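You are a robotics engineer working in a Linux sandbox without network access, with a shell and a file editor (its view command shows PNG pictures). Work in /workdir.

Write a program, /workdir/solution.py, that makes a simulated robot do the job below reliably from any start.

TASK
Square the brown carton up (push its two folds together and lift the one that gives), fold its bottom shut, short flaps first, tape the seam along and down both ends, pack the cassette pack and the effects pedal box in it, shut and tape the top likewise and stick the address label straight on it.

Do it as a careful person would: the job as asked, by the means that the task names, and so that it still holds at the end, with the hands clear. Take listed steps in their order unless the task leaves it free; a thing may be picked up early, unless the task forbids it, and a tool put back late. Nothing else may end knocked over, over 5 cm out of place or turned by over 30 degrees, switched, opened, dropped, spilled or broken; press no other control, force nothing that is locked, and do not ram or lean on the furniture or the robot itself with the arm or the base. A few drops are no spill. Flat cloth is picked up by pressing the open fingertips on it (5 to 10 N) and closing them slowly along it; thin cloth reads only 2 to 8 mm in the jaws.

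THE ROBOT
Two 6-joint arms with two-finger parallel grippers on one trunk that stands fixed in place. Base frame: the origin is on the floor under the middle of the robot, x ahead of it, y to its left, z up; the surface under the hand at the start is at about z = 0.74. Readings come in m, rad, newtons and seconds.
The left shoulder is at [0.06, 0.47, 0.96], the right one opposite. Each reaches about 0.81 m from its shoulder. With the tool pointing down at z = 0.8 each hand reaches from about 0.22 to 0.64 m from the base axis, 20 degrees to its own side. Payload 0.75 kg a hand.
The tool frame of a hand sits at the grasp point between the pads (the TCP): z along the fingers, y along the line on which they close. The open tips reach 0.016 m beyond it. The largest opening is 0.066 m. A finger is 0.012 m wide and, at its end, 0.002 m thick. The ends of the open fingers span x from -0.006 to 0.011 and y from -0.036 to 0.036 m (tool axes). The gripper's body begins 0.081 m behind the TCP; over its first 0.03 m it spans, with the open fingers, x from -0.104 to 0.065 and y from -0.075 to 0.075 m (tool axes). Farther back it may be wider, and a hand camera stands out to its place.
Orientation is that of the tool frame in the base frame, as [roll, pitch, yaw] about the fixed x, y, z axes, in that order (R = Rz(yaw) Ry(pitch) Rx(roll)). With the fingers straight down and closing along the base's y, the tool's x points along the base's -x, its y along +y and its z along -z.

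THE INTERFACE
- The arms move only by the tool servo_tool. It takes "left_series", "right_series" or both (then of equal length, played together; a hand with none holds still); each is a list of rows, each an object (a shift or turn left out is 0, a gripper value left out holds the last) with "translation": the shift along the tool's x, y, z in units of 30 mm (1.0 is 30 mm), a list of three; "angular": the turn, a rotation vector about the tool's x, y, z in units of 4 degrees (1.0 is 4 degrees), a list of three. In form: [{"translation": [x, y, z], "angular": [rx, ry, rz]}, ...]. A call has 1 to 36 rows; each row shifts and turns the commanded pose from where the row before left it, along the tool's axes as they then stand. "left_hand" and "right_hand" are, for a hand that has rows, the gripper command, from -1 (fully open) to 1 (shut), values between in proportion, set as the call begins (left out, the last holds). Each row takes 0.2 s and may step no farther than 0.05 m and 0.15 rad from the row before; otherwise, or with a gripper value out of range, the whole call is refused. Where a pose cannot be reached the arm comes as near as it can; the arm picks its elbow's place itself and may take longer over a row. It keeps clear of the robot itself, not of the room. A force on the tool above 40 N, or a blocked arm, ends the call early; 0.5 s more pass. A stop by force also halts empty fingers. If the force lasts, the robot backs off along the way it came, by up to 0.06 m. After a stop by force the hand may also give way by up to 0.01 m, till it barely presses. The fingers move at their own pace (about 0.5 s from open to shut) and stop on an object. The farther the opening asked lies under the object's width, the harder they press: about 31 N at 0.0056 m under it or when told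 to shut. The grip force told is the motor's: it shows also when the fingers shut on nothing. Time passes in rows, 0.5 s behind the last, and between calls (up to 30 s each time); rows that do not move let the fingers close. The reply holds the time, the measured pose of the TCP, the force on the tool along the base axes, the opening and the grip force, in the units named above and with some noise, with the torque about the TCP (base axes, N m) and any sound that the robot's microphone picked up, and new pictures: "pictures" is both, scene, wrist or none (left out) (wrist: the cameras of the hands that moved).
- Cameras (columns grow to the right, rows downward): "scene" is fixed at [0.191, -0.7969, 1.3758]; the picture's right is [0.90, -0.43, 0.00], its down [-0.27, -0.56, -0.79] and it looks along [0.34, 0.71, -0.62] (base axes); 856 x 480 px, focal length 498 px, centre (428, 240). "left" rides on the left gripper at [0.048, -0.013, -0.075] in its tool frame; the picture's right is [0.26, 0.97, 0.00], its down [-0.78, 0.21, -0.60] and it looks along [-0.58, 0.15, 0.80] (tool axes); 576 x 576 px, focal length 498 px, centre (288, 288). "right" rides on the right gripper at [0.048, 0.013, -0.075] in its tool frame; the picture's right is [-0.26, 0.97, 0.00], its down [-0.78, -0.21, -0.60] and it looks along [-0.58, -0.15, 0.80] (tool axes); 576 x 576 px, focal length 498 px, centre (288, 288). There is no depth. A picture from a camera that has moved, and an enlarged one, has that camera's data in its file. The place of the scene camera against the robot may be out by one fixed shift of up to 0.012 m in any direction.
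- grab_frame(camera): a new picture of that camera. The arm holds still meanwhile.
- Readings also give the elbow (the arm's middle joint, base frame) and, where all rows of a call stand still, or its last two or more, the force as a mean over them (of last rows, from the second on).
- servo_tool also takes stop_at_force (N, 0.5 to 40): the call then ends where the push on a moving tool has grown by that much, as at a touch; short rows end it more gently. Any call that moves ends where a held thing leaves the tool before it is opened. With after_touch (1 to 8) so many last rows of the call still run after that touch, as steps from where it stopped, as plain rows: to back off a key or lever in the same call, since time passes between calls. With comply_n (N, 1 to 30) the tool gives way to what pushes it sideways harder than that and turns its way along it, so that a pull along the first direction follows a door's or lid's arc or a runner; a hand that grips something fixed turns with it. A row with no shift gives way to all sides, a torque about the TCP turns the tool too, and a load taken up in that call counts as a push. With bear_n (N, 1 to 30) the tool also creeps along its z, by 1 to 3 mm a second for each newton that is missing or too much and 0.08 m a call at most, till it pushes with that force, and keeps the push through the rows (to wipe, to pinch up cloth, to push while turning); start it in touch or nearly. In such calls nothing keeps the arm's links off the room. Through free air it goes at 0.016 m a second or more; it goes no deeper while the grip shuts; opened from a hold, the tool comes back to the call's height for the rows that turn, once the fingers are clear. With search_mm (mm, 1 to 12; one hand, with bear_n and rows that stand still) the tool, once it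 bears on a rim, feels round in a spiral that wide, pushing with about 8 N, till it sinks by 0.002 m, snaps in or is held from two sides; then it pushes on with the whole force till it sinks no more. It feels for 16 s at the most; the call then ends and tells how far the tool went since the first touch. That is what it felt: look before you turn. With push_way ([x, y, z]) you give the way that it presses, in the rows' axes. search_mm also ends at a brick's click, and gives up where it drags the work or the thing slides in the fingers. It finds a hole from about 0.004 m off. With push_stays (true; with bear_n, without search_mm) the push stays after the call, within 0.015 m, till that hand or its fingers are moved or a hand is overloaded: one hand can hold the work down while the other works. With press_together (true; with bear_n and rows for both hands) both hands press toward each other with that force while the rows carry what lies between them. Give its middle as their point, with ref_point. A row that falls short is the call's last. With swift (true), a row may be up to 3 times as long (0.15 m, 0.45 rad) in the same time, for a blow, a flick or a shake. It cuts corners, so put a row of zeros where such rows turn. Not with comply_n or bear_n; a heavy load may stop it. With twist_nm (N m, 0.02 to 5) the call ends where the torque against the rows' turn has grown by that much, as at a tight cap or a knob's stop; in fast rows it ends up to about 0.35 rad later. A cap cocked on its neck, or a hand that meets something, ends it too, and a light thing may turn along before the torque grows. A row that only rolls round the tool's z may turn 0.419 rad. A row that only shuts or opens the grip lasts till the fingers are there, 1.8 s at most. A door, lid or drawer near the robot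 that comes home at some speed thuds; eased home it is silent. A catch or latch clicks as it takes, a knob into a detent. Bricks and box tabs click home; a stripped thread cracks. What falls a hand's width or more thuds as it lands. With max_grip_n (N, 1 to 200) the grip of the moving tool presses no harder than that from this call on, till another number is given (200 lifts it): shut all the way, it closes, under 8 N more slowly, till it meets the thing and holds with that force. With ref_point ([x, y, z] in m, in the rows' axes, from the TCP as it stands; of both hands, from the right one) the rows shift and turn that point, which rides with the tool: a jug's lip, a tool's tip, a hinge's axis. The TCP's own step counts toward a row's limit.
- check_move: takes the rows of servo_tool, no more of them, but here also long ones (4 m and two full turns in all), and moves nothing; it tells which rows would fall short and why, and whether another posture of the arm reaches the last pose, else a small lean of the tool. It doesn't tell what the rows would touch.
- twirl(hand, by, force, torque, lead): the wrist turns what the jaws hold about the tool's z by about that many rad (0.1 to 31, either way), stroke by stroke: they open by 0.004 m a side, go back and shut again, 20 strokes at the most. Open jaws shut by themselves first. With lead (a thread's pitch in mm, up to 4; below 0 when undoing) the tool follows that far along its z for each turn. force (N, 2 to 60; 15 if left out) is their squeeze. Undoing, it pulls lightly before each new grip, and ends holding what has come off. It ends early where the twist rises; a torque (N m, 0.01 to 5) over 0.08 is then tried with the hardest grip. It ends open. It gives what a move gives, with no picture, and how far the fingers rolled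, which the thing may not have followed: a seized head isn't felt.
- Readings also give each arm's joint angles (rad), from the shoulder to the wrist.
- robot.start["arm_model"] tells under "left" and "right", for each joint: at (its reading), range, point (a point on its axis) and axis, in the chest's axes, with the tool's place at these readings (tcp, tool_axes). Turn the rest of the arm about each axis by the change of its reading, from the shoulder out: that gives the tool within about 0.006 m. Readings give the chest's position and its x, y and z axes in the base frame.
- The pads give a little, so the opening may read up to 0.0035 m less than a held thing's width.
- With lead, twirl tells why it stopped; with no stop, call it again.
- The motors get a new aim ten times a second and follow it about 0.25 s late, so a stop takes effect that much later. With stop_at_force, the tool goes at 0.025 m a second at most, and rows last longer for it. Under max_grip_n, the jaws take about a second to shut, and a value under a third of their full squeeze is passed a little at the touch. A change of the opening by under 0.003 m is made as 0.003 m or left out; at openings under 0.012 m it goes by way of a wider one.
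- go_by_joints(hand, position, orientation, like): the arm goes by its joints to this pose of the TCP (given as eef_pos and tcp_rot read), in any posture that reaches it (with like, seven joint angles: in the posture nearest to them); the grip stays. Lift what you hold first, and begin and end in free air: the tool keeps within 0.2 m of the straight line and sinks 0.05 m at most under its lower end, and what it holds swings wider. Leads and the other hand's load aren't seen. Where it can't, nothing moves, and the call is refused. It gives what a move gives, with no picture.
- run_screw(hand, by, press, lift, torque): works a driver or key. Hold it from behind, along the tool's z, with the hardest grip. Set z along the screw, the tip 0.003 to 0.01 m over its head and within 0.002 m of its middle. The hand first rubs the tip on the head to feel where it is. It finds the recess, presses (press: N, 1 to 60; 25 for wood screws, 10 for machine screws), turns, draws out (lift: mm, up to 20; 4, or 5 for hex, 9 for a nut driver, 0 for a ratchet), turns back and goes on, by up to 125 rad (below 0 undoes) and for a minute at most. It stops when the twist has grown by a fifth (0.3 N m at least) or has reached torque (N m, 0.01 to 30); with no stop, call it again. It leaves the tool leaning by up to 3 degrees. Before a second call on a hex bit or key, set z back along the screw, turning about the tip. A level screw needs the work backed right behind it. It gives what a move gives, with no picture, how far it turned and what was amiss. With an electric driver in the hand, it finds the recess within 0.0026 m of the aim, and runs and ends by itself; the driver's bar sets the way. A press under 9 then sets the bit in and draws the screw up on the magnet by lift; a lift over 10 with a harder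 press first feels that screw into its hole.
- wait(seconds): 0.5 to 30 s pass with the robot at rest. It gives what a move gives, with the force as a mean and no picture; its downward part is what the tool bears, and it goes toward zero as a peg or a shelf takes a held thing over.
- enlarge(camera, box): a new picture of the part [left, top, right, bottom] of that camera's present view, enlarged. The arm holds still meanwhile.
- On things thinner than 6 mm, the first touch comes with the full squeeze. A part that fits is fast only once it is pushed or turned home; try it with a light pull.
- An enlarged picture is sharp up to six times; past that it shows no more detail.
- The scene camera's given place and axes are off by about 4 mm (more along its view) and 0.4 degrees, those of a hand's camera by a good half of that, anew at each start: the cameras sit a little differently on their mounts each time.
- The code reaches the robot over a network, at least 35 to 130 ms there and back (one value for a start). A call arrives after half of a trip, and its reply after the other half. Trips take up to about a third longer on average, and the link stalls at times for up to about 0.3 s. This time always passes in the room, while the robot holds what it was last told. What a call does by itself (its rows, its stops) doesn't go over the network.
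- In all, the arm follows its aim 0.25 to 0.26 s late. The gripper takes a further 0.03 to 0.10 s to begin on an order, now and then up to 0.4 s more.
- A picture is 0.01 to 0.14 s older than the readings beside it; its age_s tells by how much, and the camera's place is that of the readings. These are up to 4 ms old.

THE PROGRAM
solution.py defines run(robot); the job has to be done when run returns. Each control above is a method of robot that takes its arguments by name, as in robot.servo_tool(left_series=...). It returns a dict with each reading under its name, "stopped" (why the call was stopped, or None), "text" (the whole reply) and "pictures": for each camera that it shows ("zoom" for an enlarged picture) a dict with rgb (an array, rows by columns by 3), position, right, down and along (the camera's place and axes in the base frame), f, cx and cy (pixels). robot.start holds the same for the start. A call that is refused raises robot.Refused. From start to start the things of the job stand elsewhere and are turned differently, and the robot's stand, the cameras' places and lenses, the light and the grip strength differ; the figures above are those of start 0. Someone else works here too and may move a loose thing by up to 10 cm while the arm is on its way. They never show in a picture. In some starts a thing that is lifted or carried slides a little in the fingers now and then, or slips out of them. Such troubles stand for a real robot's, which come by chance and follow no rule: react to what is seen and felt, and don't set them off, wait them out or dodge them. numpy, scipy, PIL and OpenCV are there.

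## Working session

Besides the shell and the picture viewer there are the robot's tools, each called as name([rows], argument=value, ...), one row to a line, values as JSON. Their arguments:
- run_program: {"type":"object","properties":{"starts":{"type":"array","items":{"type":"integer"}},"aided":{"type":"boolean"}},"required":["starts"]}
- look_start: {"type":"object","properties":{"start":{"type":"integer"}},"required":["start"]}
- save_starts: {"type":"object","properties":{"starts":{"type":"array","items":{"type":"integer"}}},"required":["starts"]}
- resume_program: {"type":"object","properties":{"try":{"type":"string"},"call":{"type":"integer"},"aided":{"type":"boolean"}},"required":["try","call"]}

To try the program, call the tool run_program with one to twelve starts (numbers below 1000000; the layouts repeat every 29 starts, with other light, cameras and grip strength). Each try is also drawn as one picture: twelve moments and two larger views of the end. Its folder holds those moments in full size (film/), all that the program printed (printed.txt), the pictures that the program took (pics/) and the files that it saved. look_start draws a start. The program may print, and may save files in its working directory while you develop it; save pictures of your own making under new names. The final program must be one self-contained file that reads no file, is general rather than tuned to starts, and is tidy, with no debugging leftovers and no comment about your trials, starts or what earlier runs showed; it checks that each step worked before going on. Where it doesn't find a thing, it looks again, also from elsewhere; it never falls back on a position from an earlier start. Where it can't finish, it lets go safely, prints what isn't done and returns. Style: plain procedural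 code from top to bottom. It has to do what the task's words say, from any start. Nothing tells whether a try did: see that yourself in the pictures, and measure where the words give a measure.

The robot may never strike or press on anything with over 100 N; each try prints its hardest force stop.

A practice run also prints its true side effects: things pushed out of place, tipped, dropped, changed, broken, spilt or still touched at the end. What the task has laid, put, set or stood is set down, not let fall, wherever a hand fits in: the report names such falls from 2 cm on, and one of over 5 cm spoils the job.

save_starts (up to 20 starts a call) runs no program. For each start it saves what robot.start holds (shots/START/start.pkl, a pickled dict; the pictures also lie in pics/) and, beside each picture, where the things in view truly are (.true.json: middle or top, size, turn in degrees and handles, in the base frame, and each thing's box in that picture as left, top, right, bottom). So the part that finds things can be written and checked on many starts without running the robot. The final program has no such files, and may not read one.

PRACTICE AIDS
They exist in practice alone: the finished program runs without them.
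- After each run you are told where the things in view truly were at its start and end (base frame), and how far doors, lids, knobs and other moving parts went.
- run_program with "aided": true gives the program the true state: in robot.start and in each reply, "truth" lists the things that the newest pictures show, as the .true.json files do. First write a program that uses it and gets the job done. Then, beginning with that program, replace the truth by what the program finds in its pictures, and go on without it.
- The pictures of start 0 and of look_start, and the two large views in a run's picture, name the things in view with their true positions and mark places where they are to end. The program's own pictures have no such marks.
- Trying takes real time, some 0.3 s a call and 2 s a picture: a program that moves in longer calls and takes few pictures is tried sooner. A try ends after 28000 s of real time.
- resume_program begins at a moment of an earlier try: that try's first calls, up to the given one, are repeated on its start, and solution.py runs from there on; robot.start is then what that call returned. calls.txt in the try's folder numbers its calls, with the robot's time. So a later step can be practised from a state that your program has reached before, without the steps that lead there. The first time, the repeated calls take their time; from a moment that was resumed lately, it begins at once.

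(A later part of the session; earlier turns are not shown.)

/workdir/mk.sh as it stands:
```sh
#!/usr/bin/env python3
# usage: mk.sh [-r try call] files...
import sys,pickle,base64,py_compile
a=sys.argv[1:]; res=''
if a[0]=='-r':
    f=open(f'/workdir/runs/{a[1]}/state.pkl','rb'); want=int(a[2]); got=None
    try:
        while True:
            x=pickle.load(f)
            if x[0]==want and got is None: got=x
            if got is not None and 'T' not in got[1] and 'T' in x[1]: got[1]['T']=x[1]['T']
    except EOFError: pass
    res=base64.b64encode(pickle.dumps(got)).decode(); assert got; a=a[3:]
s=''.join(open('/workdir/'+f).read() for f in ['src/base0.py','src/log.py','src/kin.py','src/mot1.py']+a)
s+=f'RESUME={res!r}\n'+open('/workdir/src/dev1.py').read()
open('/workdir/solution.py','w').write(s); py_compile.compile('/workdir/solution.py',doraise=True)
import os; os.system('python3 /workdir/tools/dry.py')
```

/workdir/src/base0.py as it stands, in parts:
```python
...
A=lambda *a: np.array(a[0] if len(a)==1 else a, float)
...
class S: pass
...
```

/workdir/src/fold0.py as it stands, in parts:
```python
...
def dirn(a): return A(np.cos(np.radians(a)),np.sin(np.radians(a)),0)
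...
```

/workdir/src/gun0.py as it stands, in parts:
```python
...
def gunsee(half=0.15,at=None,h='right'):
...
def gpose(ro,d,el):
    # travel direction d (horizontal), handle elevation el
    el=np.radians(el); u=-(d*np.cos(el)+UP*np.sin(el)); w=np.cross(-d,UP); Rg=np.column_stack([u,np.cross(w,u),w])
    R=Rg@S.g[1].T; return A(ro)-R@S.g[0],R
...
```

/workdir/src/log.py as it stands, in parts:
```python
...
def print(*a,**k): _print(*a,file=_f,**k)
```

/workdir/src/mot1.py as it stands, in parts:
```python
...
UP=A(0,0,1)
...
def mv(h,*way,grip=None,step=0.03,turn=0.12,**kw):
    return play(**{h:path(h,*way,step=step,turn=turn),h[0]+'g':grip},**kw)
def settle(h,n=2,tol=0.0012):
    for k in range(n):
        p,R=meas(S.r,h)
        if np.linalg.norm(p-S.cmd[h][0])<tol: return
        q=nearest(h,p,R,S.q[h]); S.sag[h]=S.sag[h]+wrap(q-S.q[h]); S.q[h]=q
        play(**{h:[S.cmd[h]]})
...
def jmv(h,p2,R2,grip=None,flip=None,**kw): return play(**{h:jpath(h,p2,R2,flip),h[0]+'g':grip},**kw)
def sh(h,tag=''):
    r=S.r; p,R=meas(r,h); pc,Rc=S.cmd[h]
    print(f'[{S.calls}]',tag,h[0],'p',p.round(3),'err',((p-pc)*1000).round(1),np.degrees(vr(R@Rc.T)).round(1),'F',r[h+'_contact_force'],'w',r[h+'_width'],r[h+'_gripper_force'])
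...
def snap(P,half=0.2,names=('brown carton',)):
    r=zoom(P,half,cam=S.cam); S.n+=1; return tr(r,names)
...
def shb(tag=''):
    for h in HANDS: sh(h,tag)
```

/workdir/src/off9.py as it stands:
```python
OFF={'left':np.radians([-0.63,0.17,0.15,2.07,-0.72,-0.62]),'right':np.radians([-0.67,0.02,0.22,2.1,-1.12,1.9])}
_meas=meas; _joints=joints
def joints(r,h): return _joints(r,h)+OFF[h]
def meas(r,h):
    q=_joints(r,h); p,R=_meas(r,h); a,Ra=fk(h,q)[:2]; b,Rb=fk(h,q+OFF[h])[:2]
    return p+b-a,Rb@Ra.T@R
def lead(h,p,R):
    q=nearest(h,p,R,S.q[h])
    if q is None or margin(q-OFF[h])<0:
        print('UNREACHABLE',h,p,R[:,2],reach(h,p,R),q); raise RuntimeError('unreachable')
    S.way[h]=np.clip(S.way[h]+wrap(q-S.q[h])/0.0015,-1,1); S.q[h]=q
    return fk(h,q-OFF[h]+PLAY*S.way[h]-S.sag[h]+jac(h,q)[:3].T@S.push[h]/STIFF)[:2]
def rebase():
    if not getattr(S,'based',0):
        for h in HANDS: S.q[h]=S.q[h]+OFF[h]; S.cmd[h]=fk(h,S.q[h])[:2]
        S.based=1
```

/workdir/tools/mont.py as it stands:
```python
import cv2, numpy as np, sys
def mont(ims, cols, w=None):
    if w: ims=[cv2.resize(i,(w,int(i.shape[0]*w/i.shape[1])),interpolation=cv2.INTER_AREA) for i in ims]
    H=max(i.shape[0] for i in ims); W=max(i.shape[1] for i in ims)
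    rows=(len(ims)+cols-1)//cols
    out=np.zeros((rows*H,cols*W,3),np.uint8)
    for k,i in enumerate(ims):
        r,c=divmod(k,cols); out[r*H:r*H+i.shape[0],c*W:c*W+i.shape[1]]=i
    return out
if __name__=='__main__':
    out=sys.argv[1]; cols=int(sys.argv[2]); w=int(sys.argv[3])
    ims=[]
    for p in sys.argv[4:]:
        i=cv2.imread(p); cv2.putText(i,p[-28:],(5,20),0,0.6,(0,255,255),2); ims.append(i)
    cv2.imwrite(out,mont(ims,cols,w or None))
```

```bash
cd /workdir; cat src/fold0.py src/gun0.py src/clamp0.py; for f in s1 p1 f9 f8 f10 t1; do echo "### $f"; cat exp/$f.py; done; cat tools/last.sh
```

```text
def box(T):
    f,b=A(T['brown carton front wall']['centre'] if 'brown carton front wall' in T else T['brown carton']['centre']),A(T['brown carton back wall']['centre'])
    a=np.radians(T['brown carton']['yaw']); return (f+b)/2,A(np.cos(a),np.sin(a),0)
def fpose(P,n,r,al,ga,off=0.004):
    al,ga=np.radians(al),np.radians(ga)
    tip=P+r*(UP*np.cos(al)-n*np.sin(al))+off*(n*np.cos(al)+UP*np.sin(al))
    R=frame(-n*np.sin(ga)-UP*np.cos(ga),-n*np.cos(ga)+UP*np.sin(ga))
    return tip-R@A(-0.003,0,0.016),R
def lpose(c,u,h,r,al,off=0.005,up=0,out=0,ga=0.8):
    n=np.cross(UP,u)*SIDE[h]; m=u*SIDE[h]; al=np.radians(al)
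    tip=c+n*0.0767+r*(UP*np.cos(al)-n*np.sin(al))+off*(n*np.cos(al)+UP*np.sin(al))+UP*up+m*out
    R=frame(-m*np.sin(ga)-UP*np.cos(ga),-m*np.cos(ga)+UP*np.sin(ga))
    return tip-R@A(0,0,0.016),R
def lpose2(c,u,h,r,al,off=0.004,up=0,out=0,lean=0.3,along=0.9):
    n=-np.cross(UP,u)*SIDE[h]; m=u*SIDE[h]; al=np.radians(al)
    tip=c+n*0.0767+r*(UP*np.cos(al)-n*np.sin(al))+off*(n*np.cos(al)+UP*np.sin(al))+UP*up+m*out
    R=frame(-(m*along+n*lean+UP*0.8),-UP)
    return tip-R@A(0,0,0.016),R
def hold(c,d,s,z,w=0.0,ga=0.8):
    R=frame(-d*np.sin(ga)-UP*np.cos(ga),-UP)
    return c+d*s+np.cross(-d,UP)*-w+UP*z-R@A(0.008,0,0.016),R
def dirn(a): return A(np.cos(np.radians(a)),np.sin(np.radians(a)),0)
def strad(c,m,n,s,a,z,rho,ga=50):
    # inner tip: s inside of long flap n, a inside of the short hinge at end m, z over the hinge
    ga,rho=np.radians(ga),np.radians(rho); zt=-m*np.sin(ga)-UP*np.cos(ga); k=UP*np.sin(ga)-m*np.cos(ga)
    e=n*np.cos(rho)+k*np.sin(rho); up=k*np.cos(rho)-n*np.sin(rho)
    R=frame(zt,-up); tip=c+m*(0.1067-a)+n*(0.0767-s)+UP*z
    return tip+e*0.033-zt*0.016,R
def keys(K,n):
    K=A(K); return [K[i]+(K[i+1]-K[i])*t for i in range(len(K)-1) for t in np.arange(1,n+1)/n]
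def guard(lim=0.028):
    for h in HANDS:
        if S.r['stopped'] or np.linalg.norm(meas(S.r,h)[0]-S.cmd[h][0])>lim: raise RuntimeError('lag')
def seen(d):
    T=snap(S.c); c,u=box(T); c[2]=S.c[2]; S.c=c; d=u*np.sign(u@d); return c,d,-np.cross(d,UP)
def lever(c,m,n,a,r,be,bh,ga=45,off=0.002):
    # outer tip on the long flap n at radius r and angle be; hand turned about the hinge by bh
    be,bh,ga=np.radians([be,bh,ga]); k=UP*np.cos(bh)-n*np.sin(bh); e=n*np.cos(bh)+UP*np.sin(bh)
    zt=-m*np.sin(ga)-k*np.cos(ga); R=frame(zt,-k)
    tip=c+UP*0.0035+m*(0.1067-a)+n*0.0767+r*(UP*np.cos(be)-n*np.sin(be))+off*(n*np.cos(be)+UP*np.sin(be))
    return tip-e*0.033-zt*0.016,R
def shove(c,m,n,a,r,be,ga=50,off=0.003):
    be,ga=np.radians([be,ga]); R=frame(-n*np.sin(ga)-UP*np.cos(ga),-UP)
    tip=c+UP*0.0035+m*(0.1067-a)+n*0.0767+r*(UP*np.cos(be)-n*np.sin(be))+off*(n*np.cos(be)+UP*np.sin(be))
    return tip-R@A(0.005,0,0.016),R
from scipy.optimize import least_squares
ROLLER=A(0.1415,-0.051,0.0); HANDLE=A(-0.093,-0.017,0)
def gunpose(g,R0):
    c=A(g['centre']); h=A(g['handles'][0])
    def f(x):
        R=rv(x)@R0; u=R[:,0]
        return np.r_[(c+R@HANDLE-h)/0.001,(np.degrees(np.arccos(R[2,2]))-g['tilt'])/0.7,np.degrees(wrap(np.arctan2(u[1],u[0])-np.radians(g['yaw'])))*np.hypot(u[0],u[1])/0.7,x/0.3]
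    s=least_squares(f,np.zeros(3)); return c,rv(s.x)@R0
def gunsee(half=0.15,at=None,h='right'):
    p,R=meas(S.r,h)
    r=zoom(p+R@S.g[0]*0.8 if at is None else at,half,cam=S.cam); S.n+=1
    T=truth(r); g=T.get('red tape gun')
    if g:
        c,Rg=gunpose(g,R@S.g[1]); ro=c+Rg@ROLLER; S.g=(R.T@(ro-p),R.T@Rg)
        print('   roller',ro.round(3),'u',Rg[:,0].round(2),'w',Rg[:,2].round(2),'in tool',(S.g[0]*1000).round(0),'rot',np.degrees(vr(S.g[1]@DOWN)).round(1))
    new=[(n,T[n]) for n in T if 'tape' in n and n!='red tape gun']
    if new: print('   ',new)
    return T
def gpose(ro,d,el):
    # travel direction d (horizontal), handle elevation el
    el=np.radians(el); u=-(d*np.cos(el)+UP*np.sin(el)); w=np.cross(-d,UP); Rg=np.column_stack([u,np.cross(w,u),w])
    R=Rg@S.g[1].T; return A(ro)-R@S.g[0],R
def gpath(*way,d,step=0.01,turn=5):
    out=[]
    for (a,ea),(b,eb) in zip(way,way[1:]):
        n=max(1,int(np.ceil(max(np.linalg.norm(A(b)-a)/step,abs(eb-ea)/turn))))
        out+=[gpose(A(a)+(A(b)-a)*k/n,d,ea+(eb-ea)*k/n) for k in range(1,n+1)]
    return out
def txt():
    t=S.r['text']; L=[l for l in t.split('\n') if not l.startswith(('left_','right_','chest','time_s'))]
    if L: print('   text:',L)
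def clamp(h,c,u,half,phi,tau=np.radians(38)):
    v=np.cross(UP,u); d=-SIDE[h]*u; e=UP*np.cos(phi)+v*np.sin(phi)
    R=frame(d*np.cos(tau)-e*np.sin(tau),e)
    return c-d*half-R@A(0.008,0,0.016),R
def squeeze(u,F):
    for h in HANDS: S.push[h]=-SIDE[h]*u*F
    both(lambda h,t:S.cmd[h],range(2))
def cpose(T):
    a=np.radians(T['brown carton']['yaw']); return A(T['brown carton']['centre']),A(np.cos(a),np.sin(a),0)
### s1
def run(robot):
    a=np.radians(-90); u=A(np.cos(a),np.sin(a),0); v=A(-u[1],u[0],0); c=A(0.49,-0.055,0.74)
    hz=unit(v+0.55*u); Rl=frame(hz*0.72-UP*0.69,np.cross(UP,hz)); 
    tip=c+u*0.015-v*0.14; pl=tip-Rl[:,2]*0.016
    jmv('left',pl+UP*0.12,Rl,grip=1); mv('left',pl+UP*0.02); settle('left'); touch('left',coarse=0.016); sh('left'); z0=meas(S.r,'left')[0][2]
    mv('left',A(pl[0],pl[1],z0+0.0055)); settle('left'); sh('left'); pic('left')
    mv('left',S.cmd['left'][0]+v*0.02,step=0.003); sh('left'); pic('left'); tr(S.r)
    mv('left',S.cmd['left'][0]-UP*0.012,step=0.004); sh('left'); pic('left'); T=snap(c+u*0.07); c=A(T['brown carton']['centre']); c[2]=0.74
    Rr=frame(-u*np.cos(0.7)-UP*np.sin(0.7),v); low=Rr[:,1]*np.sign(-Rr[2,1])*0.034+Rr[:,2]*0.016
    p=c+u*0.275-v*0.02-low
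    jmv('right',p+UP*0.1,Rr,grip=-1); mv('right',p+UP*0.02); settle('right'); touch('right',coarse=0.016); sh('right')
    mv('right',S.cmd['right'][0]-u*0.035+UP*0.003,step=0.004); sh('right'); snap(c+u*0.07)
    for a0,a1 in ((0,10),(10,25),(25,50),(50,90)):
        P=[]
        for a in np.radians(np.arange(a0+2.5,a1+1,2.5)):
            P.append((c+u*0.105-v*0.02+0.135*(u*np.cos(a)+UP*np.sin(a))-low,Rr))
        play(right=P); sh('right'); sh('left'); T=snap(c+u*0.07)
        if T['brown carton left wall']['now']<a1*0.4: break
### p1
def run(robot):
    T=snap(A(0.46,-0.147,0.8)); c,u=cpose(T); v=np.cross(UP,u)
    mboth(lambda h:(S.cmd[h][0]+UP*0.16-SIDE[h]*u*-0.04,S.cmd[h][1]))
    b=A(T['brown carton back wall']['centre']); print(b)
    for s in (1,-1):
        R=frame(v,u*s); print(s,ik('right',b-v*0.06,R), ik('right',A(0.42,-0.175,0.93),Rz(-np.pi/2)@rv(-u*np.pi/2)@R))
    R=frame(v,u); Rt=rv(-u*0.3)@R
    jmv('right',b-v*0.17+UP*0.12,Rt,grip=-1); mv('right',(b-v*0.16+UP*0.01,Rt),(b-v*0.12,rv(-u*0.15)@R),(b-v*0.09,R)); settle('right'); pic('right')
    mv('right',b-v*0.058,step=0.008); settle('right'); mv('right',S.cmd['right'][0],grip=1); sh('right'); pic('right'); snap(c)
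    p=S.cmd['right'][0]
    mv('right',p+UP*0.08,step=0.01); sh('right'); snap(c)
    R2=rv(-u*np.pi/2)@R
    mv('right',(A(0.47,-0.17,0.99),R2),turn=0.08); sh('right'); snap(c)
    mv('right',(A(0.42,-0.185,0.97),Rz(-np.pi/2)@R2),turn=0.08); sh('right'); snap(c)
    mv('right',A(0.42,-0.185,0.923),step=0.008); sh('right'); snap(c)
    mv('right',S.cmd['right'][0],grip=0); mv('right',S.cmd['right'][0]+UP*0.12); snap(c)
### f9
def run(robot):
    c=A(0.412,-0.121,0.913); d=dirn(131); n=-dirn(41)
    p,R=S.cmd['right']; mv('right',(p-UP*0.012-n*0.014,rv(np.cross(UP,-n)*0.12)@R),step=0.004); sh('right'); T=snap(c)
    c,u=box(T); c[2]=0.913
    one=lambda k:(lambda p,R:(p-R[:,1]*np.sign(R[:,1]@n)*0.033,R))(*strad(c,d,n,*k))
    jmv('left',*one((0.035,-0.06,0.1,0,55)),grip=1); mv('left',one((0.035,-0.025,0.062,0,55))); settle('left')
    for a,b in (((-0.025,0.062),(0.005,0.062)),((0.005,0.062),(0.02,0.057)),((0.02,0.057),(0.04,0.035)),((0.04,0.035),(0.048,-0.015))):
        play(left=[one((0.035,*k,0,55)) for k in keys([a,b],4)]); sh('left'); T=snap(c)
        if T['brown carton left wall']['now']<65: return
    play(left=[one(k) for k in keys([(0.035,0.048,-0.015,0,50),(0.035,0.035,0.04,0,50),(0.035,-0.02,0.09,0,50)],3)]); snap(c)
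### f8
def seen(d):
    T=snap(S.c); c,u=box(T); c[2]=0.913; S.c=c; d=u*np.sign(u@d); return c,d,-np.cross(d,UP)
def run(robot):
    rebase(); S.c=A(0.42,-0.111,0.913); d=dirn(131); n=-dirn(41)
    p,R=S.cmd['right']; mv('right',(p+UP*0.012+n*0.014,rv(np.cross(UP,n)*0.12)@R),step=0.004)
    p,R=S.cmd['right']; mv('right',p+UP*0.04,p+A(0.04,-0.015,0.04),p+A(0.04,-0.015,0),step=0.01)
    p,R=S.cmd['right']; mv('right',p,grip=0); mv('right',p+UP*0.03,(p+A(0,-0.04,0.11),Rx(0.4)@R),p+A(0.02,-0.14,0.13)); c,d,n=seen(d)
    L=lambda a,z:strad(c,d,-n,0.033,a,z,0,50)
    mv('left',L(-0.03,0.07),grip=-0.3); mv('left',L(0.0,0.05)); settle('left'); mv('left',L(0.04,0.025),L(0.04,-0.01),step=0.008); sh('left'); snap(c)
    mv('left',S.cmd['left'][0],grip=1); sh('left'); c,d,n=seen(d); guard()
    f=lambda k:strad(c,-d,n,*k)
    def go(K,m): play(right=[f(k) for k in keys(K,m)]); shb(); snap(c); guard()
    s=0.036
    jmv('right',*f((s,-0.04,0.1,0,50)),grip=-1); mv('right',f((s,-0.025,0.06,0,50))); settle('right')
    go([(s,-0.025,0.06,0),(s,0,0.06,0),(s,0.025,0.055,0),(s,0.048,0.028,0)],4)
    go([(s,0.048,0.028,0),(s,0.052,0.015,0),(s,0.052,-0.012,0)],4)
    go([(s,0.052,-0.012,0),(0.045,0.052,-0.012,50)],10)
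    go([(0.045,0.052,-0.012,50),(0.085,0.052,-0.012,50)],8)
    go([(0.085,0.052,-0.012,50),(0.105,0.052,-0.008,30),(0.115,0.052,-0.004,0)],6)
### f10
def run(robot):
    c,d,n=seen(dirn(132))
    mv('right',strad(c,-d,n,0.033,0.045,-0.012,0,50),step=0.004); mv('right',S.cmd['right'][0],grip=1); shb(); snap(c)
    mv('left',S.cmd['left'][0],grip=0.6); mv('left',strad(c,d,-n,0.033,0.02,0.045,0,50),step=0.01)
    def go(h,P): play(**{h:P}); shb(); snap(c); guard()
    f=lambda k:lever(c,d,-n,*k)
    mv('left',S.cmd['left'][0],grip=-1); go('left',path('left',f((0.025,0.045,0,0,45,0.008)),f((0.05,0.02,0,0,45,0.008)),f((0.05,-0.016,0,0,45,0.008)),step=0.008))
    r=lambda b:(0.066*np.sin(np.radians(b))-0.016)/np.cos(np.radians(b))
    go('left',[f((0.05,r(b),b,b,45,0.002-0.006*b/25)) for b in range(3,26,3)])
    go('left',[f((0.05,r(b),b,b,45,-0.004)) for b in range(27,52,3)])
    go('left',[f(k) for k in keys([(0.05,0.056,51,51,45,-0.004),(0.05,0.062,75,20,45,-0.004),(0.05,0.062,100,-10,45,-0.004)],6)])
    mv('right',S.cmd['right'][0],grip=0.6); p,R=S.cmd['right']; mv('right',p-R[:,2]*0.1); snap(c)
    g=lambda r,b:shove(c,-d,n,0.08,r,b)
    mv('right',p-R[:,2]*0.1+n*0.08,grip=1); mv('right',g(0.075,-45),g(0.062,-12)); settle('right')
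    go('right',[g(0.062,b) for b in range(-10,50,5)])
    go('right',[g(0.062,b) for b in range(50,104,5)])
### t1
def run(robot):
    c=A(0.376,-0.114,0.918); d=dirn(112)
    mboth(lambda h:(S.cmd[h][0]-d*SIDE[h]*0.1+UP*0.06,S.cmd[h][1]),lg=-1,rg=-1)
    g=dict(centre=[0.529,-0.486,0.769],yaw=10); u=dirn(10); v=np.cross(UP,u)
    R=frame(-UP,-u); p=A(g['centre'])-u*0.055-v*0.017; p[2]=0.764
    jmv('right',p+UP*0.15,R)
    mv('left',hold(c,d,0,0.07)); settle('left'); mv('left',hold(c,d,0,-0.012),step=0.008); sh('left'); snap(c)
    c2=A(0.41,-0.125,0.918); d2=dirn(132)
    play(left=[hold(c+(c2-c)*t,dirn(112+20*t),0,-0.012) for t in np.linspace(0,1,12)]); sh('left'); snap(c)
    mv('right',p+UP*0.04,step=0.015); settle('right'); mv('right',p,step=0.01); settle('right'); mv('right',p,p,p,grip=1); sh('right')
    Rg=np.column_stack([u,v,UP]); S.g=(R.T@(A(g['centre'])+Rg@ROLLER-p),R.T@Rg)
    mv('right',p+UP*0.1,p+UP*0.2+A(-0.03,0.03,0),step=0.01); sh('right'); gunsee(0.2)
#!/bin/bash
# usage: last.sh [cols] [width] [pattern] [lastN]
d=$(ls -d /workdir/runs/*/ | sort | tail -1); echo $d; cat $d/printed.txt $d/log.txt | grep -v 'mean force' | cut -c1-260
python3 /workdir/tools/mont.py /workdir/view/a.png ${1:-3} ${2:-450} $(ls $d/pics/*.png | grep -v '/000_' | grep -E "${3:-png}" | tail -${4:-6})
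```

View /workdir/start0/pics/000_scene.png

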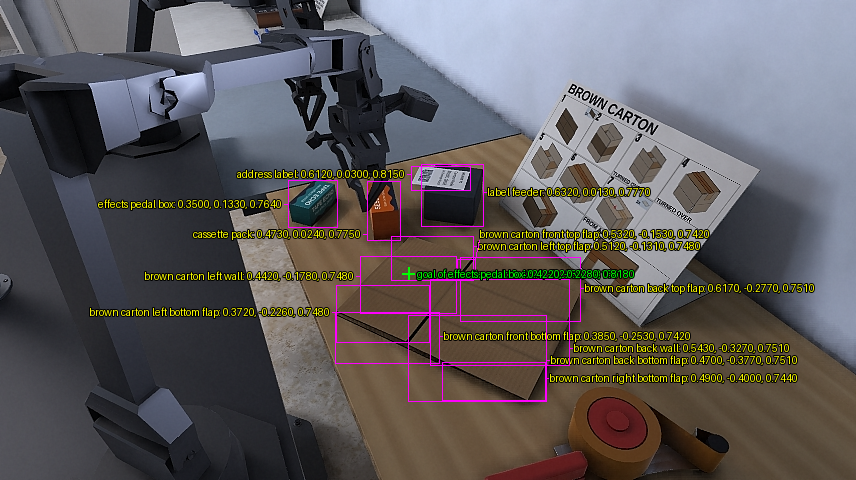

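```bash
cd /workdir; ls runs | tail -30 | tr '\n' ' '; echo; cat runs/040_start9/log.txt | cut -c1-250 | tail -20; tail -8 runs/040_start9/calls.txt; python3 tools/mont.py view/a.png 2 700 $(ls runs/040_start9/pics/*.png | tail -2); cat tools/tplan.py
```

```text
028_start9 029_start9 030_start9 031_start9 032_start9 033_start9 034_start9 035_start9 036_start9 037_start9 038_start9 039_start9 040_start9 041_start9 042_start9 043_start9 044_start9 045_start9 046_start9 047_start9 048_start9 049_start9 050_start38 050_start9 051_start2 051_start24 051_start28 052_start9 053_start9 054_start9 
[182]  l p [ 0.378 -0.112  0.944] err [ 4.  -3.8 21.1] [-2.3 -1.1  0.3] F [1.2, -3.1, 9.6] w 0.066 0.3
   T[183]: brown carton [0.306, -0.143, 0.866] yaw -67.0 tilt 90 | bb=82 bt=1 bw=90 fb=83 ft=1 lb=89 lw=90 rb=89 rt=-0 rw=90 
[184]  l p [ 0.41  -0.123  0.94 ] err [ 4.  -2.7 17.1] [-1.7 -1.2 -0.3] F [-3.3, 8.5, 5.6] w 0.066 1.1
   T[185]: brown carton [0.306, -0.143, 0.866] yaw -67.0 tilt 90 | bb=79 bt=1 bw=90 fb=88 ft=1 lb=90 lw=90 rb=90 rt=-0 rw=90 
   text: ['left_mean force: [-1.31, 5.49, 6.51]', 'right_mean force: [0.38, -0.96, 4.53]']
[190]  r p [ 0.478 -0.512  0.764] err [ 0.3  0.4 -0.5] [-0.1 -0.  -0.4] F [0.8, -1.3, 6.0] w 0.0223 33.1
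[191]  r p [ 0.444 -0.487  0.959] err [-3.3 -4.4 -5.4] [-0.3  0.8 -0.8] F [0.7, -0.2, -7.1] w 0.0218 33.1
   roller [ 0.623 -0.495  0.856] u [ 0.82  0.11 -0.56] w [0.51 0.32 0.8 ] in tool [-177.  -36.  101.] rot [13.1 33.5 -2.7]
185 451.8 s enlarge
186 454.0 s servo_tool
187 455.0 s servo_tool
188 455.9 s servo_tool
189 457.5 s servo_tool
190 458.9 s servo_tool
191 463.7 s servo_tool
192 463.8 s enlarge
exec(open('/workdir/tools/dev.py').read())
UP=A(0,0,1)
def gin(psi,ug=-0.055):
    u=A(-np.cos(psi),0,np.sin(psi)); v=A(0,1,0); Rg=np.column_stack([u,v,np.cross(u,v)])
    return Rg@A(0.1415-ug,-0.034,0.005),Rg
def gpose(g,ro,d,el):
    el=np.radians(el); u=-(d*np.cos(el)+UP*np.sin(el)); w=np.cross(-d,UP); Rg=np.column_stack([u,np.cross(w,u),w])
    R=Rg@g[1].T; return A(ro)-R@g[0],R
def beam(P):
    return np.hypot(max(0,P[0]-0.135),max(0,P[2]-0.845))-0.06
def score(g,c,d,br):
    worst=1;why=''
    for H in (0.918,0.843):
        for s,z,el in ((-0.135,-0.06,97),(-0.12,0.02,97),(0,0.012,70),(0.12,0.012,38),(0.12,-0.055,35),(0.13,-0.055,60)):
            p,R=gpose(g,A(c[0],c[1],H+z)+d*s,d,el); q=ik('right',p,R)
            m={'reach':reach('right',p,R)}
            if q: q=q[br]; m.update(lim=margin(q)/5,sing=(abs(q[4])-0.15)/5,beam=beam(p-R[:,2]*HAND))
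            k=min(m,key=m.get)
            if m[k]<worst: worst=m[k]; why=k[0]
    return worst,why
if __name__=='__main__':
  for psi in (0,31):
    g=gin(np.radians(psi)); print('psi',psi)
    for yaw in (90,105,120,135,150,165,180):
        d=A(np.cos(np.radians(yaw)),np.sin(np.radians(yaw)),0)
        print(yaw,' | '.join(' '.join('%3d%s'%((lambda s:(s[0]*1000,s[1]))(max(score(g,(x,y),d,b) for b in (0,1)))) for y in (-0.05,-0.1,-0.15,-0.2)) for x in (0.38,0.42,0.46)))
```

View /workdir/view/a.png

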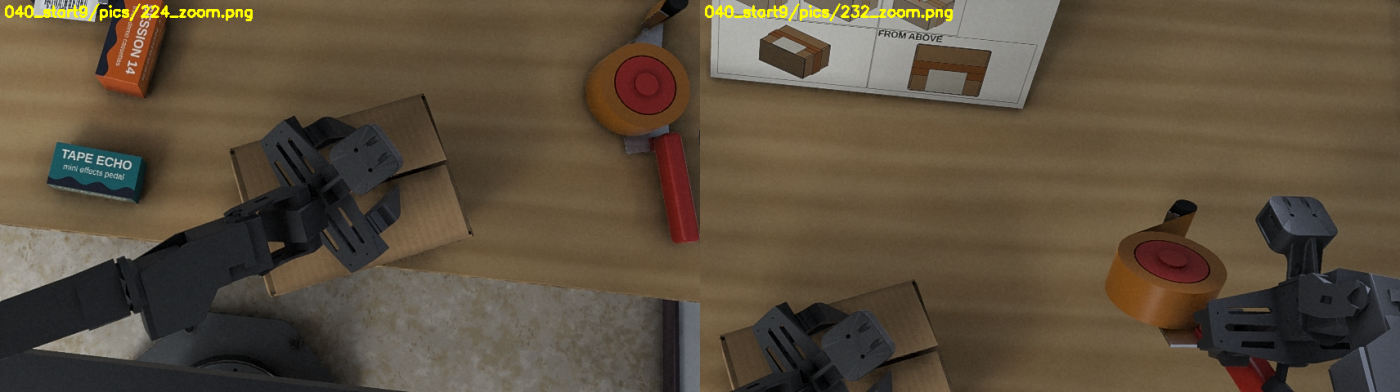

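```bash
cd /workdir; cat tools/dry.py; cat tools/dev.py; cat exp/g2.py; python3 - <<'E'
import json,glob
f=sorted(glob.glob('runs/040_start9/pics/*.true.json'))
print(f[-3:])
E
ls runs/040_start9 | head -20; ls runs/040_start9/pics | tail
```

```text
import os,sys,pickle,base64,numpy as np,tempfile
src=open('/workdir/solution.py').read(); os.chdir(tempfile.mkdtemp())
g={}; exec(src,g); S=g['S']; Rot=g['Rot']
st=pickle.load(open('/workdir/shots/9/start.pkl','rb'))
if g['RESUME']: st.update(pickle.loads(base64.b64decode(g['RESUME']))[1]['rd'])
class Fake:
    start=st
    class Refused(Exception): pass
    def rep(s):
        r=dict(st); r['text']=''; r['stopped']=None; r['truth']=list(getattr(S,'T',{}).values())
        for h in ('left','right'):
            p,R=g['fk'](h,S.q[h]-g.get('OFF',{h:0})[h])[:2]; r[h+'_eef_pos']=list(p); r[h+'_tcp_rot']=list(Rot.from_matrix(R).as_euler('xyz'))
            q=(S.q[h]-g.get('OFF',{h:0})[h])*g['A'](g['SIDE'][h],1,1,g['SIDE'][h],1,g['SIDE'][h]); r[h+'_joint angles']=[q[0],q[1],0,*q[2:]]
        r['pictures']={k:v for k,v in st['pictures'].items()}; r['pictures']['zoom']=st['pictures']['scene']
        return r
    def __getattr__(s,n): return lambda **k:s.rep()
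g['run'](Fake()); t=open('log.txt').read()
if 'UNREACH' in t or 'Error' in t:
    print('DRY FAIL',[l for l in t.split('\n') if 'UNREACH' in l]); print('\n'.join(l for l in t.split('\n')[-30:] if 'in run' in l or 'Error' in l or l.startswith('    ') and '~' not in l and '^^' not in l)[-700:])
else: print('dry ok')
import sys,os,glob
os.chdir('/workdir')
exec(open('src/base0.py').read()); exec(open('src/kin.py').read())
sys.path.insert(0,'/workdir/tools')
from mont import mont
def load(p):
    c=json.load(open(p.replace('.png','.json')))
    for k in ('position','right','down','along'): c[k]=A(c[k])
    c['rgb']=cv2.imread(p)[:,:,::-1].copy(); return c
def rect(cam,o,u,v,ur,vr_,res=0.0005):
    a=np.arange(ur[0],ur[1],res); b=np.arange(vr_[1],vr_[0],-res)
    P=o+a[None,:,None]*u+b[:,None,None]*v
    px=project(cam,P).astype(np.float32)
    return cv2.remap(cam['rgb'],px[...,0],px[...,1],cv2.INTER_CUBIC)
def grid(im,ur,vr_,res,st=0.01):
    im=im.copy(); ov=im.copy()
    for a in np.arange(np.ceil(ur[0]/st)*st,ur[1],st):
        x=int(round((a-ur[0])/res)); cv2.line(ov,(x,0),(x,im.shape[0]),(0,255,255),1)
        if round(a/st)%2==0: cv2.putText(im,str(int(round(a*1000))),(x-12,12),0,0.4,(255,255,255),1)
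    for b in np.arange(np.ceil(vr_[0]/st)*st,vr_[1],st):
        y=int(round((vr_[1]-b)/res)); cv2.line(ov,(0,y),(im.shape[1],y),(0,255,255),1)
        if round(b/st)%2==0: cv2.putText(im,str(int(round(b*1000))),(2,y+4),0,0.4,(255,255,255),1)
    return cv2.addWeighted(im,0.8,ov,0.2,0)
def save(p,rgb): cv2.imwrite(p,np.ascontiguousarray(rgb[:,:,::-1]))
def run(robot):
    init(robot); pic('scene')
    S.g=(A(-0.178,-0.035,0.1),Ry(np.radians(31))@DOWN); 
    d=A(-1,0,0); y=-0.028
    mv('right',gpose(A(0.53,y,0.83),d,30),step=0.02); settle('right'); sh('right'); gunsee(); g=S.g
    for z in (0.76,0.71):
        mv('right',gpose(A(0.52,y,z),d,30),step=0.005); sh('right'); txt()
    robot.wait(seconds=2)
    gunsee(); S.g=g
    for x0,x1 in ((0.52,0.42),):
        play(right=gpath((A(x0,y,0.71),30),(A(x1,y,0.71),30),d=d,step=0.004)); sh('right'); txt(); gunsee(); S.g=g
    mv('right',S.cmd['right'][0]+UP*0.12,step=0.006); sh('right'); txt(); gunsee()
    mv('right',S.cmd['right'][0]+A(0,-0.15,0.03),step=0.01); sh('right'); txt(); gunsee(at=A(0.47,-0.1,0.75))
[]
calls.txt
film
film.png
log.txt
pics
printed.txt
solution.py
state.pkl
215_zoom.json
215_zoom.png
222_zoom.json
222_zoom.png
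224_zoom.json
224_zoom.png
232_zoom.json
232_zoom.png
```

```bash
cd /workdir; cat > exp/t2.py <<'E'
def run(robot):
    rebase(); gunsee(0.2)
    c=A(0.376,-0.114,0.918); d=dirn(113)
    T=snap(c); print({k:v for k,v in T.items() if 'gun' in k or 'tape' in k})
    P=lambda s,z:c+d*s+UP*z
    jmv('right',*gpose(P(-0.19,0.03),d,90)); gunsee(0.25); sh('right')
    mv('right',gpose(P(-0.15,-0.05),d,97),step=0.01); settle('right'); gunsee(0.2); sh('right')
    mv('right',gpose(P(-0.12,-0.05),d,97),step=0.005); gunsee(0.2); shb(); g=S.g
    mv('right',gpose(P(-0.108,-0.05),d,97),step=0.005); gunsee(0.2); shb(); S.g=g
    mv('right',gpose(P(-0.108,-0.02),d,97),step=0.005); gunsee(0.2); shb(); S.g=g
    mv('right',gpose(P(-0.112,0.005),d,97),gpose(P(-0.10,0.006),d,90),step=0.005); gunsee(0.2); shb(); S.g=g
    mv('right',gpose(P(-0.07,0.002),d,90),step=0.005); gunsee(0.2); shb(); S.g=g
    snap(c)
E
./mk.sh -r 040_start9 192 src/off9.py src/clamp0.py src/fold0.py src/gun0.py exp/t2.py
```

```text
DRY FAIL ['UNREACHABLE right [ 0.2843 -0.4428  1.1732] [ 0.9912  0.1277 -0.034 ] 0.3843075025728173 [ 0.0648 -1.2482  2.589   0.2381  0.2714 -3.0555]']
  File "<string>", line 346, in run
  File "<string>", line 319, in run
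RuntimeError: unreachable
```

resume_program(try="040_start9", call=192, aided=true)

```text
start 9: the program ran to its end; ended at 470 s after 4 calls; force stops 0; side effects: post carton back bottom is still touched; post carton front bottom is still touched; post gun is still touched; picture: runs/055_start9/film.png
truly, at the start (base frame, m): brown carton middle [0.49, -0.055, 0.742], turned -90.0 degrees; cassette pack middle [0.548, 0.108, 0.775], turned 164.0 degrees; brown carton inside top [0.445, -0.055, 0.818], turned -90.0 degrees; effects pedal box middle [0.387, 0.18, 0.764], turned -94.0 degrees; address label middle [0.62, 0.24, 0.815], turned -90.0 degrees; brown carton back bottom flap middle [0.401, -0.205, 0.751], turned to 0.0 degrees (shut 90.0, open 0.0); brown carton front bottom flap middle [0.401, -0.055, 0.742], turned to 0.0 degrees (shut 90.0, open 0.0); brown carton back wall middle [0.49, -0.205, 0.751], turned to 178.0 degrees (shut 90.0, open 0.0); brown carton left bottom flap middle [0.405, -0.025, 0.748], turned to 0.0 degrees (shut 90.0, open 0.0); brown carton left wall middle [0.49, -0.025, 0.748], turned to 2.0 degrees (shut 90.0, open 0.0); brown carton back top flap middle [0.579, -0.205, 0.751], turned to 0.0 degrees (shut 90.0, open 0.0); brown carton front top flap middle [0.579, -0.055, 0.742], turned to 0.0 degrees (shut 90.0, open 0.0); brown carton left top flap middle [0.575, -0.025, 0.748], turned to 0.0 degrees (shut 90.0, open 0.0); label feeder middle [0.646, 0.24, 0.777], turned -90.0 degrees; red tape gun middle [0.529, -0.486, 0.769], turned 10.0 degrees
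truly, at the end (base frame, m): brown carton middle [0.305, -0.143, 0.866], turned -67.0 degrees; cassette pack middle [0.551, 0.159, 0.775], turned 172.0 degrees; brown carton inside top [0.376, -0.113, 0.911], turned -67.0 degrees; effects pedal box middle [0.387, 0.18, 0.764], turned -94.0 degrees; address label middle [0.62, 0.24, 0.815], turned -90.0 degrees; brown carton back bottom flap middle [0.413, -0.098, 0.925], turned to 77.5 degrees (shut 90.0, open 0.0); brown carton right bottom flap middle [0.403, -0.177, 0.914], turned to 89.5 degrees (shut 90.0, open 0.0); brown carton front bottom flap middle [0.341, -0.128, 0.919], turned to 87.3 degrees (shut 90.0, open 0.0); red tape gun middle [0.462, -0.343, 1.088], turned 31.0 degrees; brown carton back wall middle [0.447, -0.084, 0.866], turned to 90.1 degrees (shut 90.0, open 0.0); brown carton left bottom flap middle [0.35, -0.05, 0.914], turned to 89.5 degrees (shut 90.0, open 0.0); brown carton right wall middle [0.418, -0.212, 0.866], turned to 89.9 degrees (shut 90.0, open 0.0); brown carton left wall middle [0.335, -0.015, 0.866], turned to 89.9 degrees (shut 90.0, open 0.0); brown carton right top flap middle [0.417, -0.212, 0.782], turned to -0.0 degrees (shut 90.0, open 0.0); brown carton front top flap middle [0.306, -0.143, 0.778], turned to 1.1 degrees (shut 90.0, open 0.0); brown carton left top flap middle [0.336, -0.015, 0.782], turned to 0.8 degrees (shut 90.0, open 0.0)
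truly, parts that move: brown carton back bottom flap turns from 90 (shut) to 0 (open) degrees: 0 at the start, 0 to 81.7 on the way, 77.5 at the end; brown carton front bottom flap turns from 90 (shut) to 0 (open) degrees: 0 at the start, 0 to 87.8 on the way, 87.3 at the end; brown carton back wall turns from 90 (shut) to 0 (open) degrees: 178 at the start, 90 to 178 on the way, 90.1 at the end; brown carton left bottom flap turns from 90 (shut) to 0 (open) degrees: 0 at the start, 0 to 89.6 on the way, 89.5 at the end; brown carton left wall turns from 90 (shut) to 0 (open) degrees: 2 at the start, 2 to 90 on the way, 89.9 at the end; brown carton back top flap turns from 90 (shut) to 0 (open) degrees: 0 at the start, 0 to 0 on the way, 0 at the end; brown carton front top flap turns from 90 (shut) to 0 (open) degrees: 0 at the start, 0 to 1.1 on the way, 1.1 at the end; brown carton left top flap turns from 90 (shut) to 0 (open) degrees: 0 at the start, 0 to 0.8 on the way, 0.8 at the end
```

```bash
cd /workdir; tools/last.sh 3 520 png 6
```

```text
/workdir/runs/055_start9/
   roller [ 0.62  -0.496  0.851] u [ 0.81  0.11 -0.58] w [0.54 0.26 0.8 ] in tool [-170.  -33.  107.] rot [12.6 35.6 -4.3]
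   T[194]: brown carton [0.306, -0.143, 0.866] yaw -67.0 tilt 90 | bb=78 bw=90 fb=87 lb=90 lw=90 rb=90 rw=90 
{'red tape gun': {'name': 'red tape gun', 'centre': [0.494, -0.462, 0.925], 'size': [0.307, 0.125, 0.058], 'yaw': 7.0, 'tilt': 37, 'foot_top_z': [0.808, 1.043], 'handles': [[0.422, -0.489, 0.982]]}}
   roller [ 0.456 -0.29   0.947] u [ 0.03  0.02 -1.  ] w [-0.98 -0.19 -0.03] in tool [-166.  -33.  115.] rot [ 2.6 37.5 -1. ]
[196]  r p [ 0.465 -0.325  1.149] err [-3.5 -5.3  0.6] [ 0.7 -0.1 -1.5] F [5.3, 3.3, -1.4] w 0.0218 33.0
UNREACHABLE right [ 0.4658 -0.3058  1.0832] [ 0.7365  0.3001 -0.6062] 0.23507772653751274 [ 0.3832 -0.244   2.0205  0.0069  0.4457 -3.0291]
Traceback (most recent call last):
  File "solution.py", line 346, in run
    try: _run(p)
         ~~~~^^^
  File "solution.py", line 319, in run
    mv('right',gpose(P(-0.15,-0.05),d,97),step=0.01); settle('right'); gunsee(0.2); sh('right')
    ~~^^^^^^^^^^^^^^^^^^^^^^^^^^^^^^^^^^^^^^^^^^^^^^
  File "solution.py", line 145, in mv
    return play(**{h:path(h,*way,step=step,turn=turn),h[0]+'g':grip},**kw)
  File "solution.py", line 115, in play
    nxt={h:lead(h,*p[min(k,len(p)-1)]) for h,p in paths.items()}
           ~~~~^^^^^^^^^^^^^^^^^^^^^^^
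  File "solution.py", line 221, in lead
    print('UNREACHABLE',h,p,R[:,2],reach(h,p,R),q); raise RuntimeError('unreachable')
                                                    ^^^^^^^^^^^^^^^^^^^^^^^^^^^^^^^^^
RuntimeError: unreachable
```

View /workdir/view/a.png

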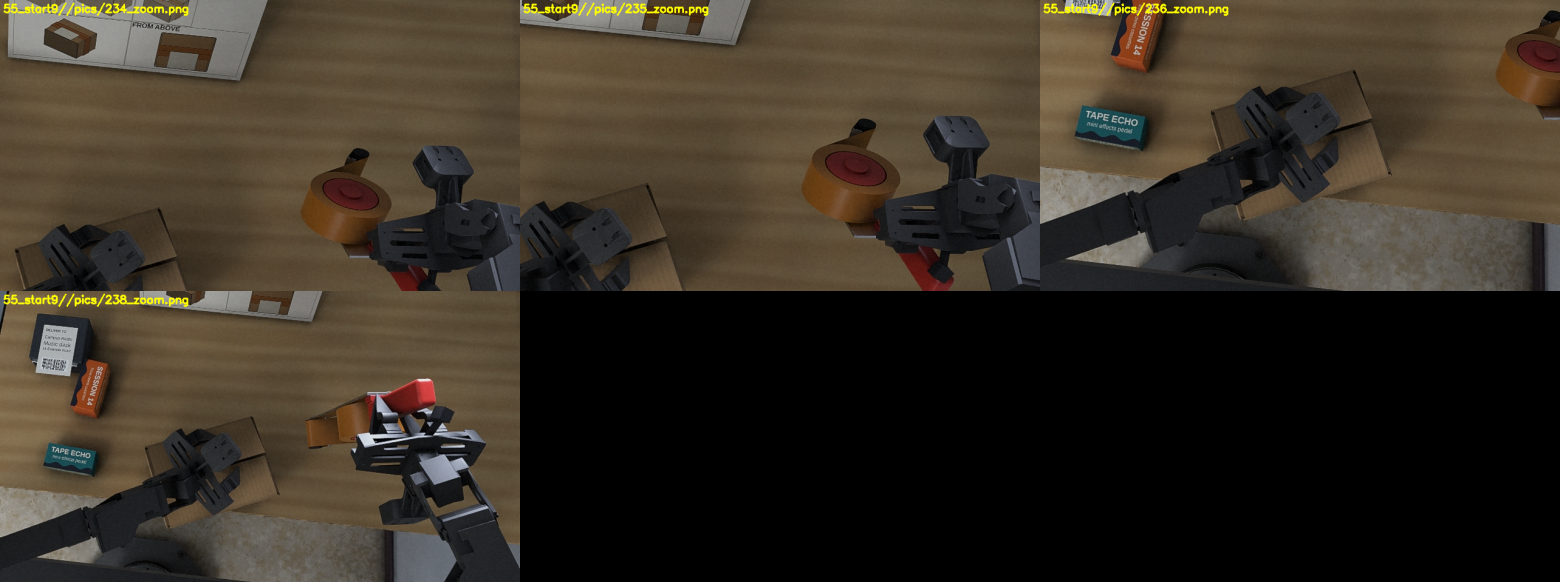

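```bash
cd /workdir; cat > exp/t2.py <<'E'
def run(robot):
    c=A(0.376,-0.114,0.918); d=dirn(113); e=dirn(108)
    P=lambda s,z:c+d*s+UP*z
    mv('right',gpose(P(-0.16,-0.05),e,85),step=0.01); settle('right'); gunsee(0.2); sh('right')
    mv('right',gpose(P(-0.12,-0.05),e,85),step=0.005); gunsee(0.2); shb(); g=S.g
    mv('right',gpose(P(-0.105,-0.05),e,85),step=0.005); gunsee(0.2); shb(); S.g=g
    mv('right',gpose(P(-0.105,-0.02),e,85),step=0.005); gunsee(0.2); shb(); S.g=g
    mv('right',gpose(P(-0.11,0.005),e,85),gpose(P(-0.10,0.006),e,85),step=0.005); gunsee(0.2); shb(); S.g=g
    mv('right',gpose(P(-0.07,0.002),e,85),step=0.005); gunsee(0.2); shb(); S.g=g
    snap(c)
E
for e in 100 104 108 113 118 122 126; do sed -i "s/e=dirn([0-9]*)/e=dirn($e)/" exp/t2.py; echo $e; ./mk.sh -r 055_start9 196 src/off9.py src/clamp0.py src/fold0.py src/gun0.py exp/t2.py | head -1 | cut -c1-200; done
```

```text
100
DRY FAIL ['UNREACHABLE right [ 0.3347 -0.2839  1.2271] [ 0.7216  0.293  -0.6273] 0.17308383015298645 [ 0.7737 -0.5261  1.7463 -0.3386  1.091   3.1276]']
104
DRY FAIL ['UNREACHABLE right [ 0.3263 -0.2755  1.2206] [ 0.7135  0.313  -0.6269] 0.17970660907848018 [ 0.8172 -0.5383  1.7773 -0.3549  1.0779 -3.0933]']
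108
DRY FAIL ['UNREACHABLE right [ 0.3073 -0.2497  1.2616] [ 0.6694  0.3781 -0.6394] 0.13874695392403613 [ 0.9056 -0.4734  1.5768 -0.318   1.217   3.0932]']
113
dry ok
118
dry ok
122
DRY FAIL ['UNREACHABLE right [ 0.4569 -0.2799  1.0874] [ 0.7407  0.3054 -0.5984] 0.23212318373368102 [ 0.4785 -0.2408  2.0081 -0.1607  0.4519 -3.0305]']
126
DRY FAIL ['UNREACHABLE right [ 0.4602 -0.2892  1.1027] [ 0.7478  0.2978 -0.5934] 0.22391532364851324 [ 0.4506 -0.2551  1.9734 -0.1223  0.492  -3.0549]']
```

```bash
cd /workdir; sed -i "s/e=dirn([0-9]*)/e=dirn(115)/" exp/t2.py; ./mk.sh -r 055_start9 196 src/off9.py src/clamp0.py src/fold0.py src/gun0.py exp/t2.py | head -1 | cut -c1-200
```

```text
dry ok
```

resume_program(try="055_start9", call=196, aided=true)

```text
start 9: the program ran to its end; ended at 485 s after 15 calls; force stops 0; side effects: post carton back bottom is still touched; post carton front bottom is still touched; post gun is still touched; picture: runs/056_start9/film.png
truly, at the start (base frame, m): brown carton middle [0.49, -0.055, 0.742], turned -90.0 degrees; cassette pack middle [0.548, 0.108, 0.775], turned 164.0 degrees; brown carton inside top [0.445, -0.055, 0.818], turned -90.0 degrees; effects pedal box middle [0.387, 0.18, 0.764], turned -94.0 degrees; address label middle [0.62, 0.24, 0.815], turned -90.0 degrees; brown carton back bottom flap middle [0.401, -0.205, 0.751], turned to 0.0 degrees (shut 90.0, open 0.0); brown carton front bottom flap middle [0.401, -0.055, 0.742], turned to 0.0 degrees (shut 90.0, open 0.0); brown carton back wall middle [0.49, -0.205, 0.751], turned to 178.0 degrees (shut 90.0, open 0.0); brown carton left bottom flap middle [0.405, -0.025, 0.748], turned to 0.0 degrees (shut 90.0, open 0.0);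 brown carton left wall middle [0.49, -0.025, 0.748], turned to 2.0 degrees (shut 90.0, open 0.0); brown carton back top flap middle [0.579, -0.205, 0.751], turned to 0.0 degrees (shut 90.0, open 0.0); brown carton front top flap middle [0.579, -0.055, 0.742], turned to 0.0 degrees (shut 90.0, open 0.0); brown carton left top flap middle [0.575, -0.025, 0.748], turned to 0.0 degrees (shut 90.0, open 0.0); label feeder middle [0.646, 0.24, 0.777], turned -90.0 degrees; red tape gun middle [0.529, -0.486, 0.769], turned 10.0 degrees
truly, at the end (base frame, m): brown carton middle [0.305, -0.143, 0.866], turned -67.0 degrees; cassette pack middle [0.551, 0.159, 0.775], turned 172.0 degrees; effects pedal box middle [0.387, 0.18, 0.764], turned -94.0 degrees; address label middle [0.62, 0.24, 0.815], turned -90.0 degrees; brown carton back bottom flap middle [0.413, -0.098, 0.926], turned to 77.2 degrees (shut 90.0, open 0.0); brown carton right bottom flap middle [0.402, -0.177, 0.914], turned to 89.5 degrees (shut 90.0, open 0.0); brown carton front bottom flap middle [0.34, -0.128, 0.919], turned to 87.4 degrees (shut 90.0, open 0.0); red tape gun middle [0.428, -0.231, 1.074], turned -64.0 degrees; brown carton back wall middle [0.447, -0.084, 0.866], turned to 90.0 degrees (shut 90.0, open 0.0); brown carton left bottom flap middle [0.35, -0.05, 0.914], turned to 89.5 degrees (shut 90.0, open 0.0); brown carton right wall middle [0.417, -0.212, 0.866], turned to 90.0 degrees (shut 90.0, open 0.0); brown carton left wall middle [0.335, -0.015, 0.866], turned to 90.0 degrees (shut 90.0, open 0.0)
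truly, parts that move: brown carton back bottom flap turns from 90 (shut) to 0 (open) degrees: 0 at the start, 0 to 77.5 on the way, 77.2 at the end; brown carton front bottom flap turns from 90 (shut) to 0 (open) degrees: 0 at the start, 0 to 87.4 on the way, 87.4 at the end; brown carton back wall turns from 90 (shut) to 0 (open) degrees: 178 at the start, 90 to 178 on the way, 90 at the end; brown carton left bottom flap turns from 90 (shut) to 0 (open) degrees: 0 at the start, 0 to 89.5 on the way, 89.5 at the end; brown carton left wall turns from 90 (shut) to 0 (open) degrees: 2 at the start, 2 to 90 on the way, 90 at the end; brown carton back top flap turns from 90 (shut) to 0 (open) degrees: 0 at the start, 0 to 0 on the way, 0 at the end; brown carton front top flap turns from 90 (shut) to 0 (open) degrees: 0 at the start, 0 to 0 on the way, 0 at the end; brown carton left top flap turns from 90 (shut) to 0 (open) degrees: 0 at the start, 0 to 0 on the way, 0 at the end
```

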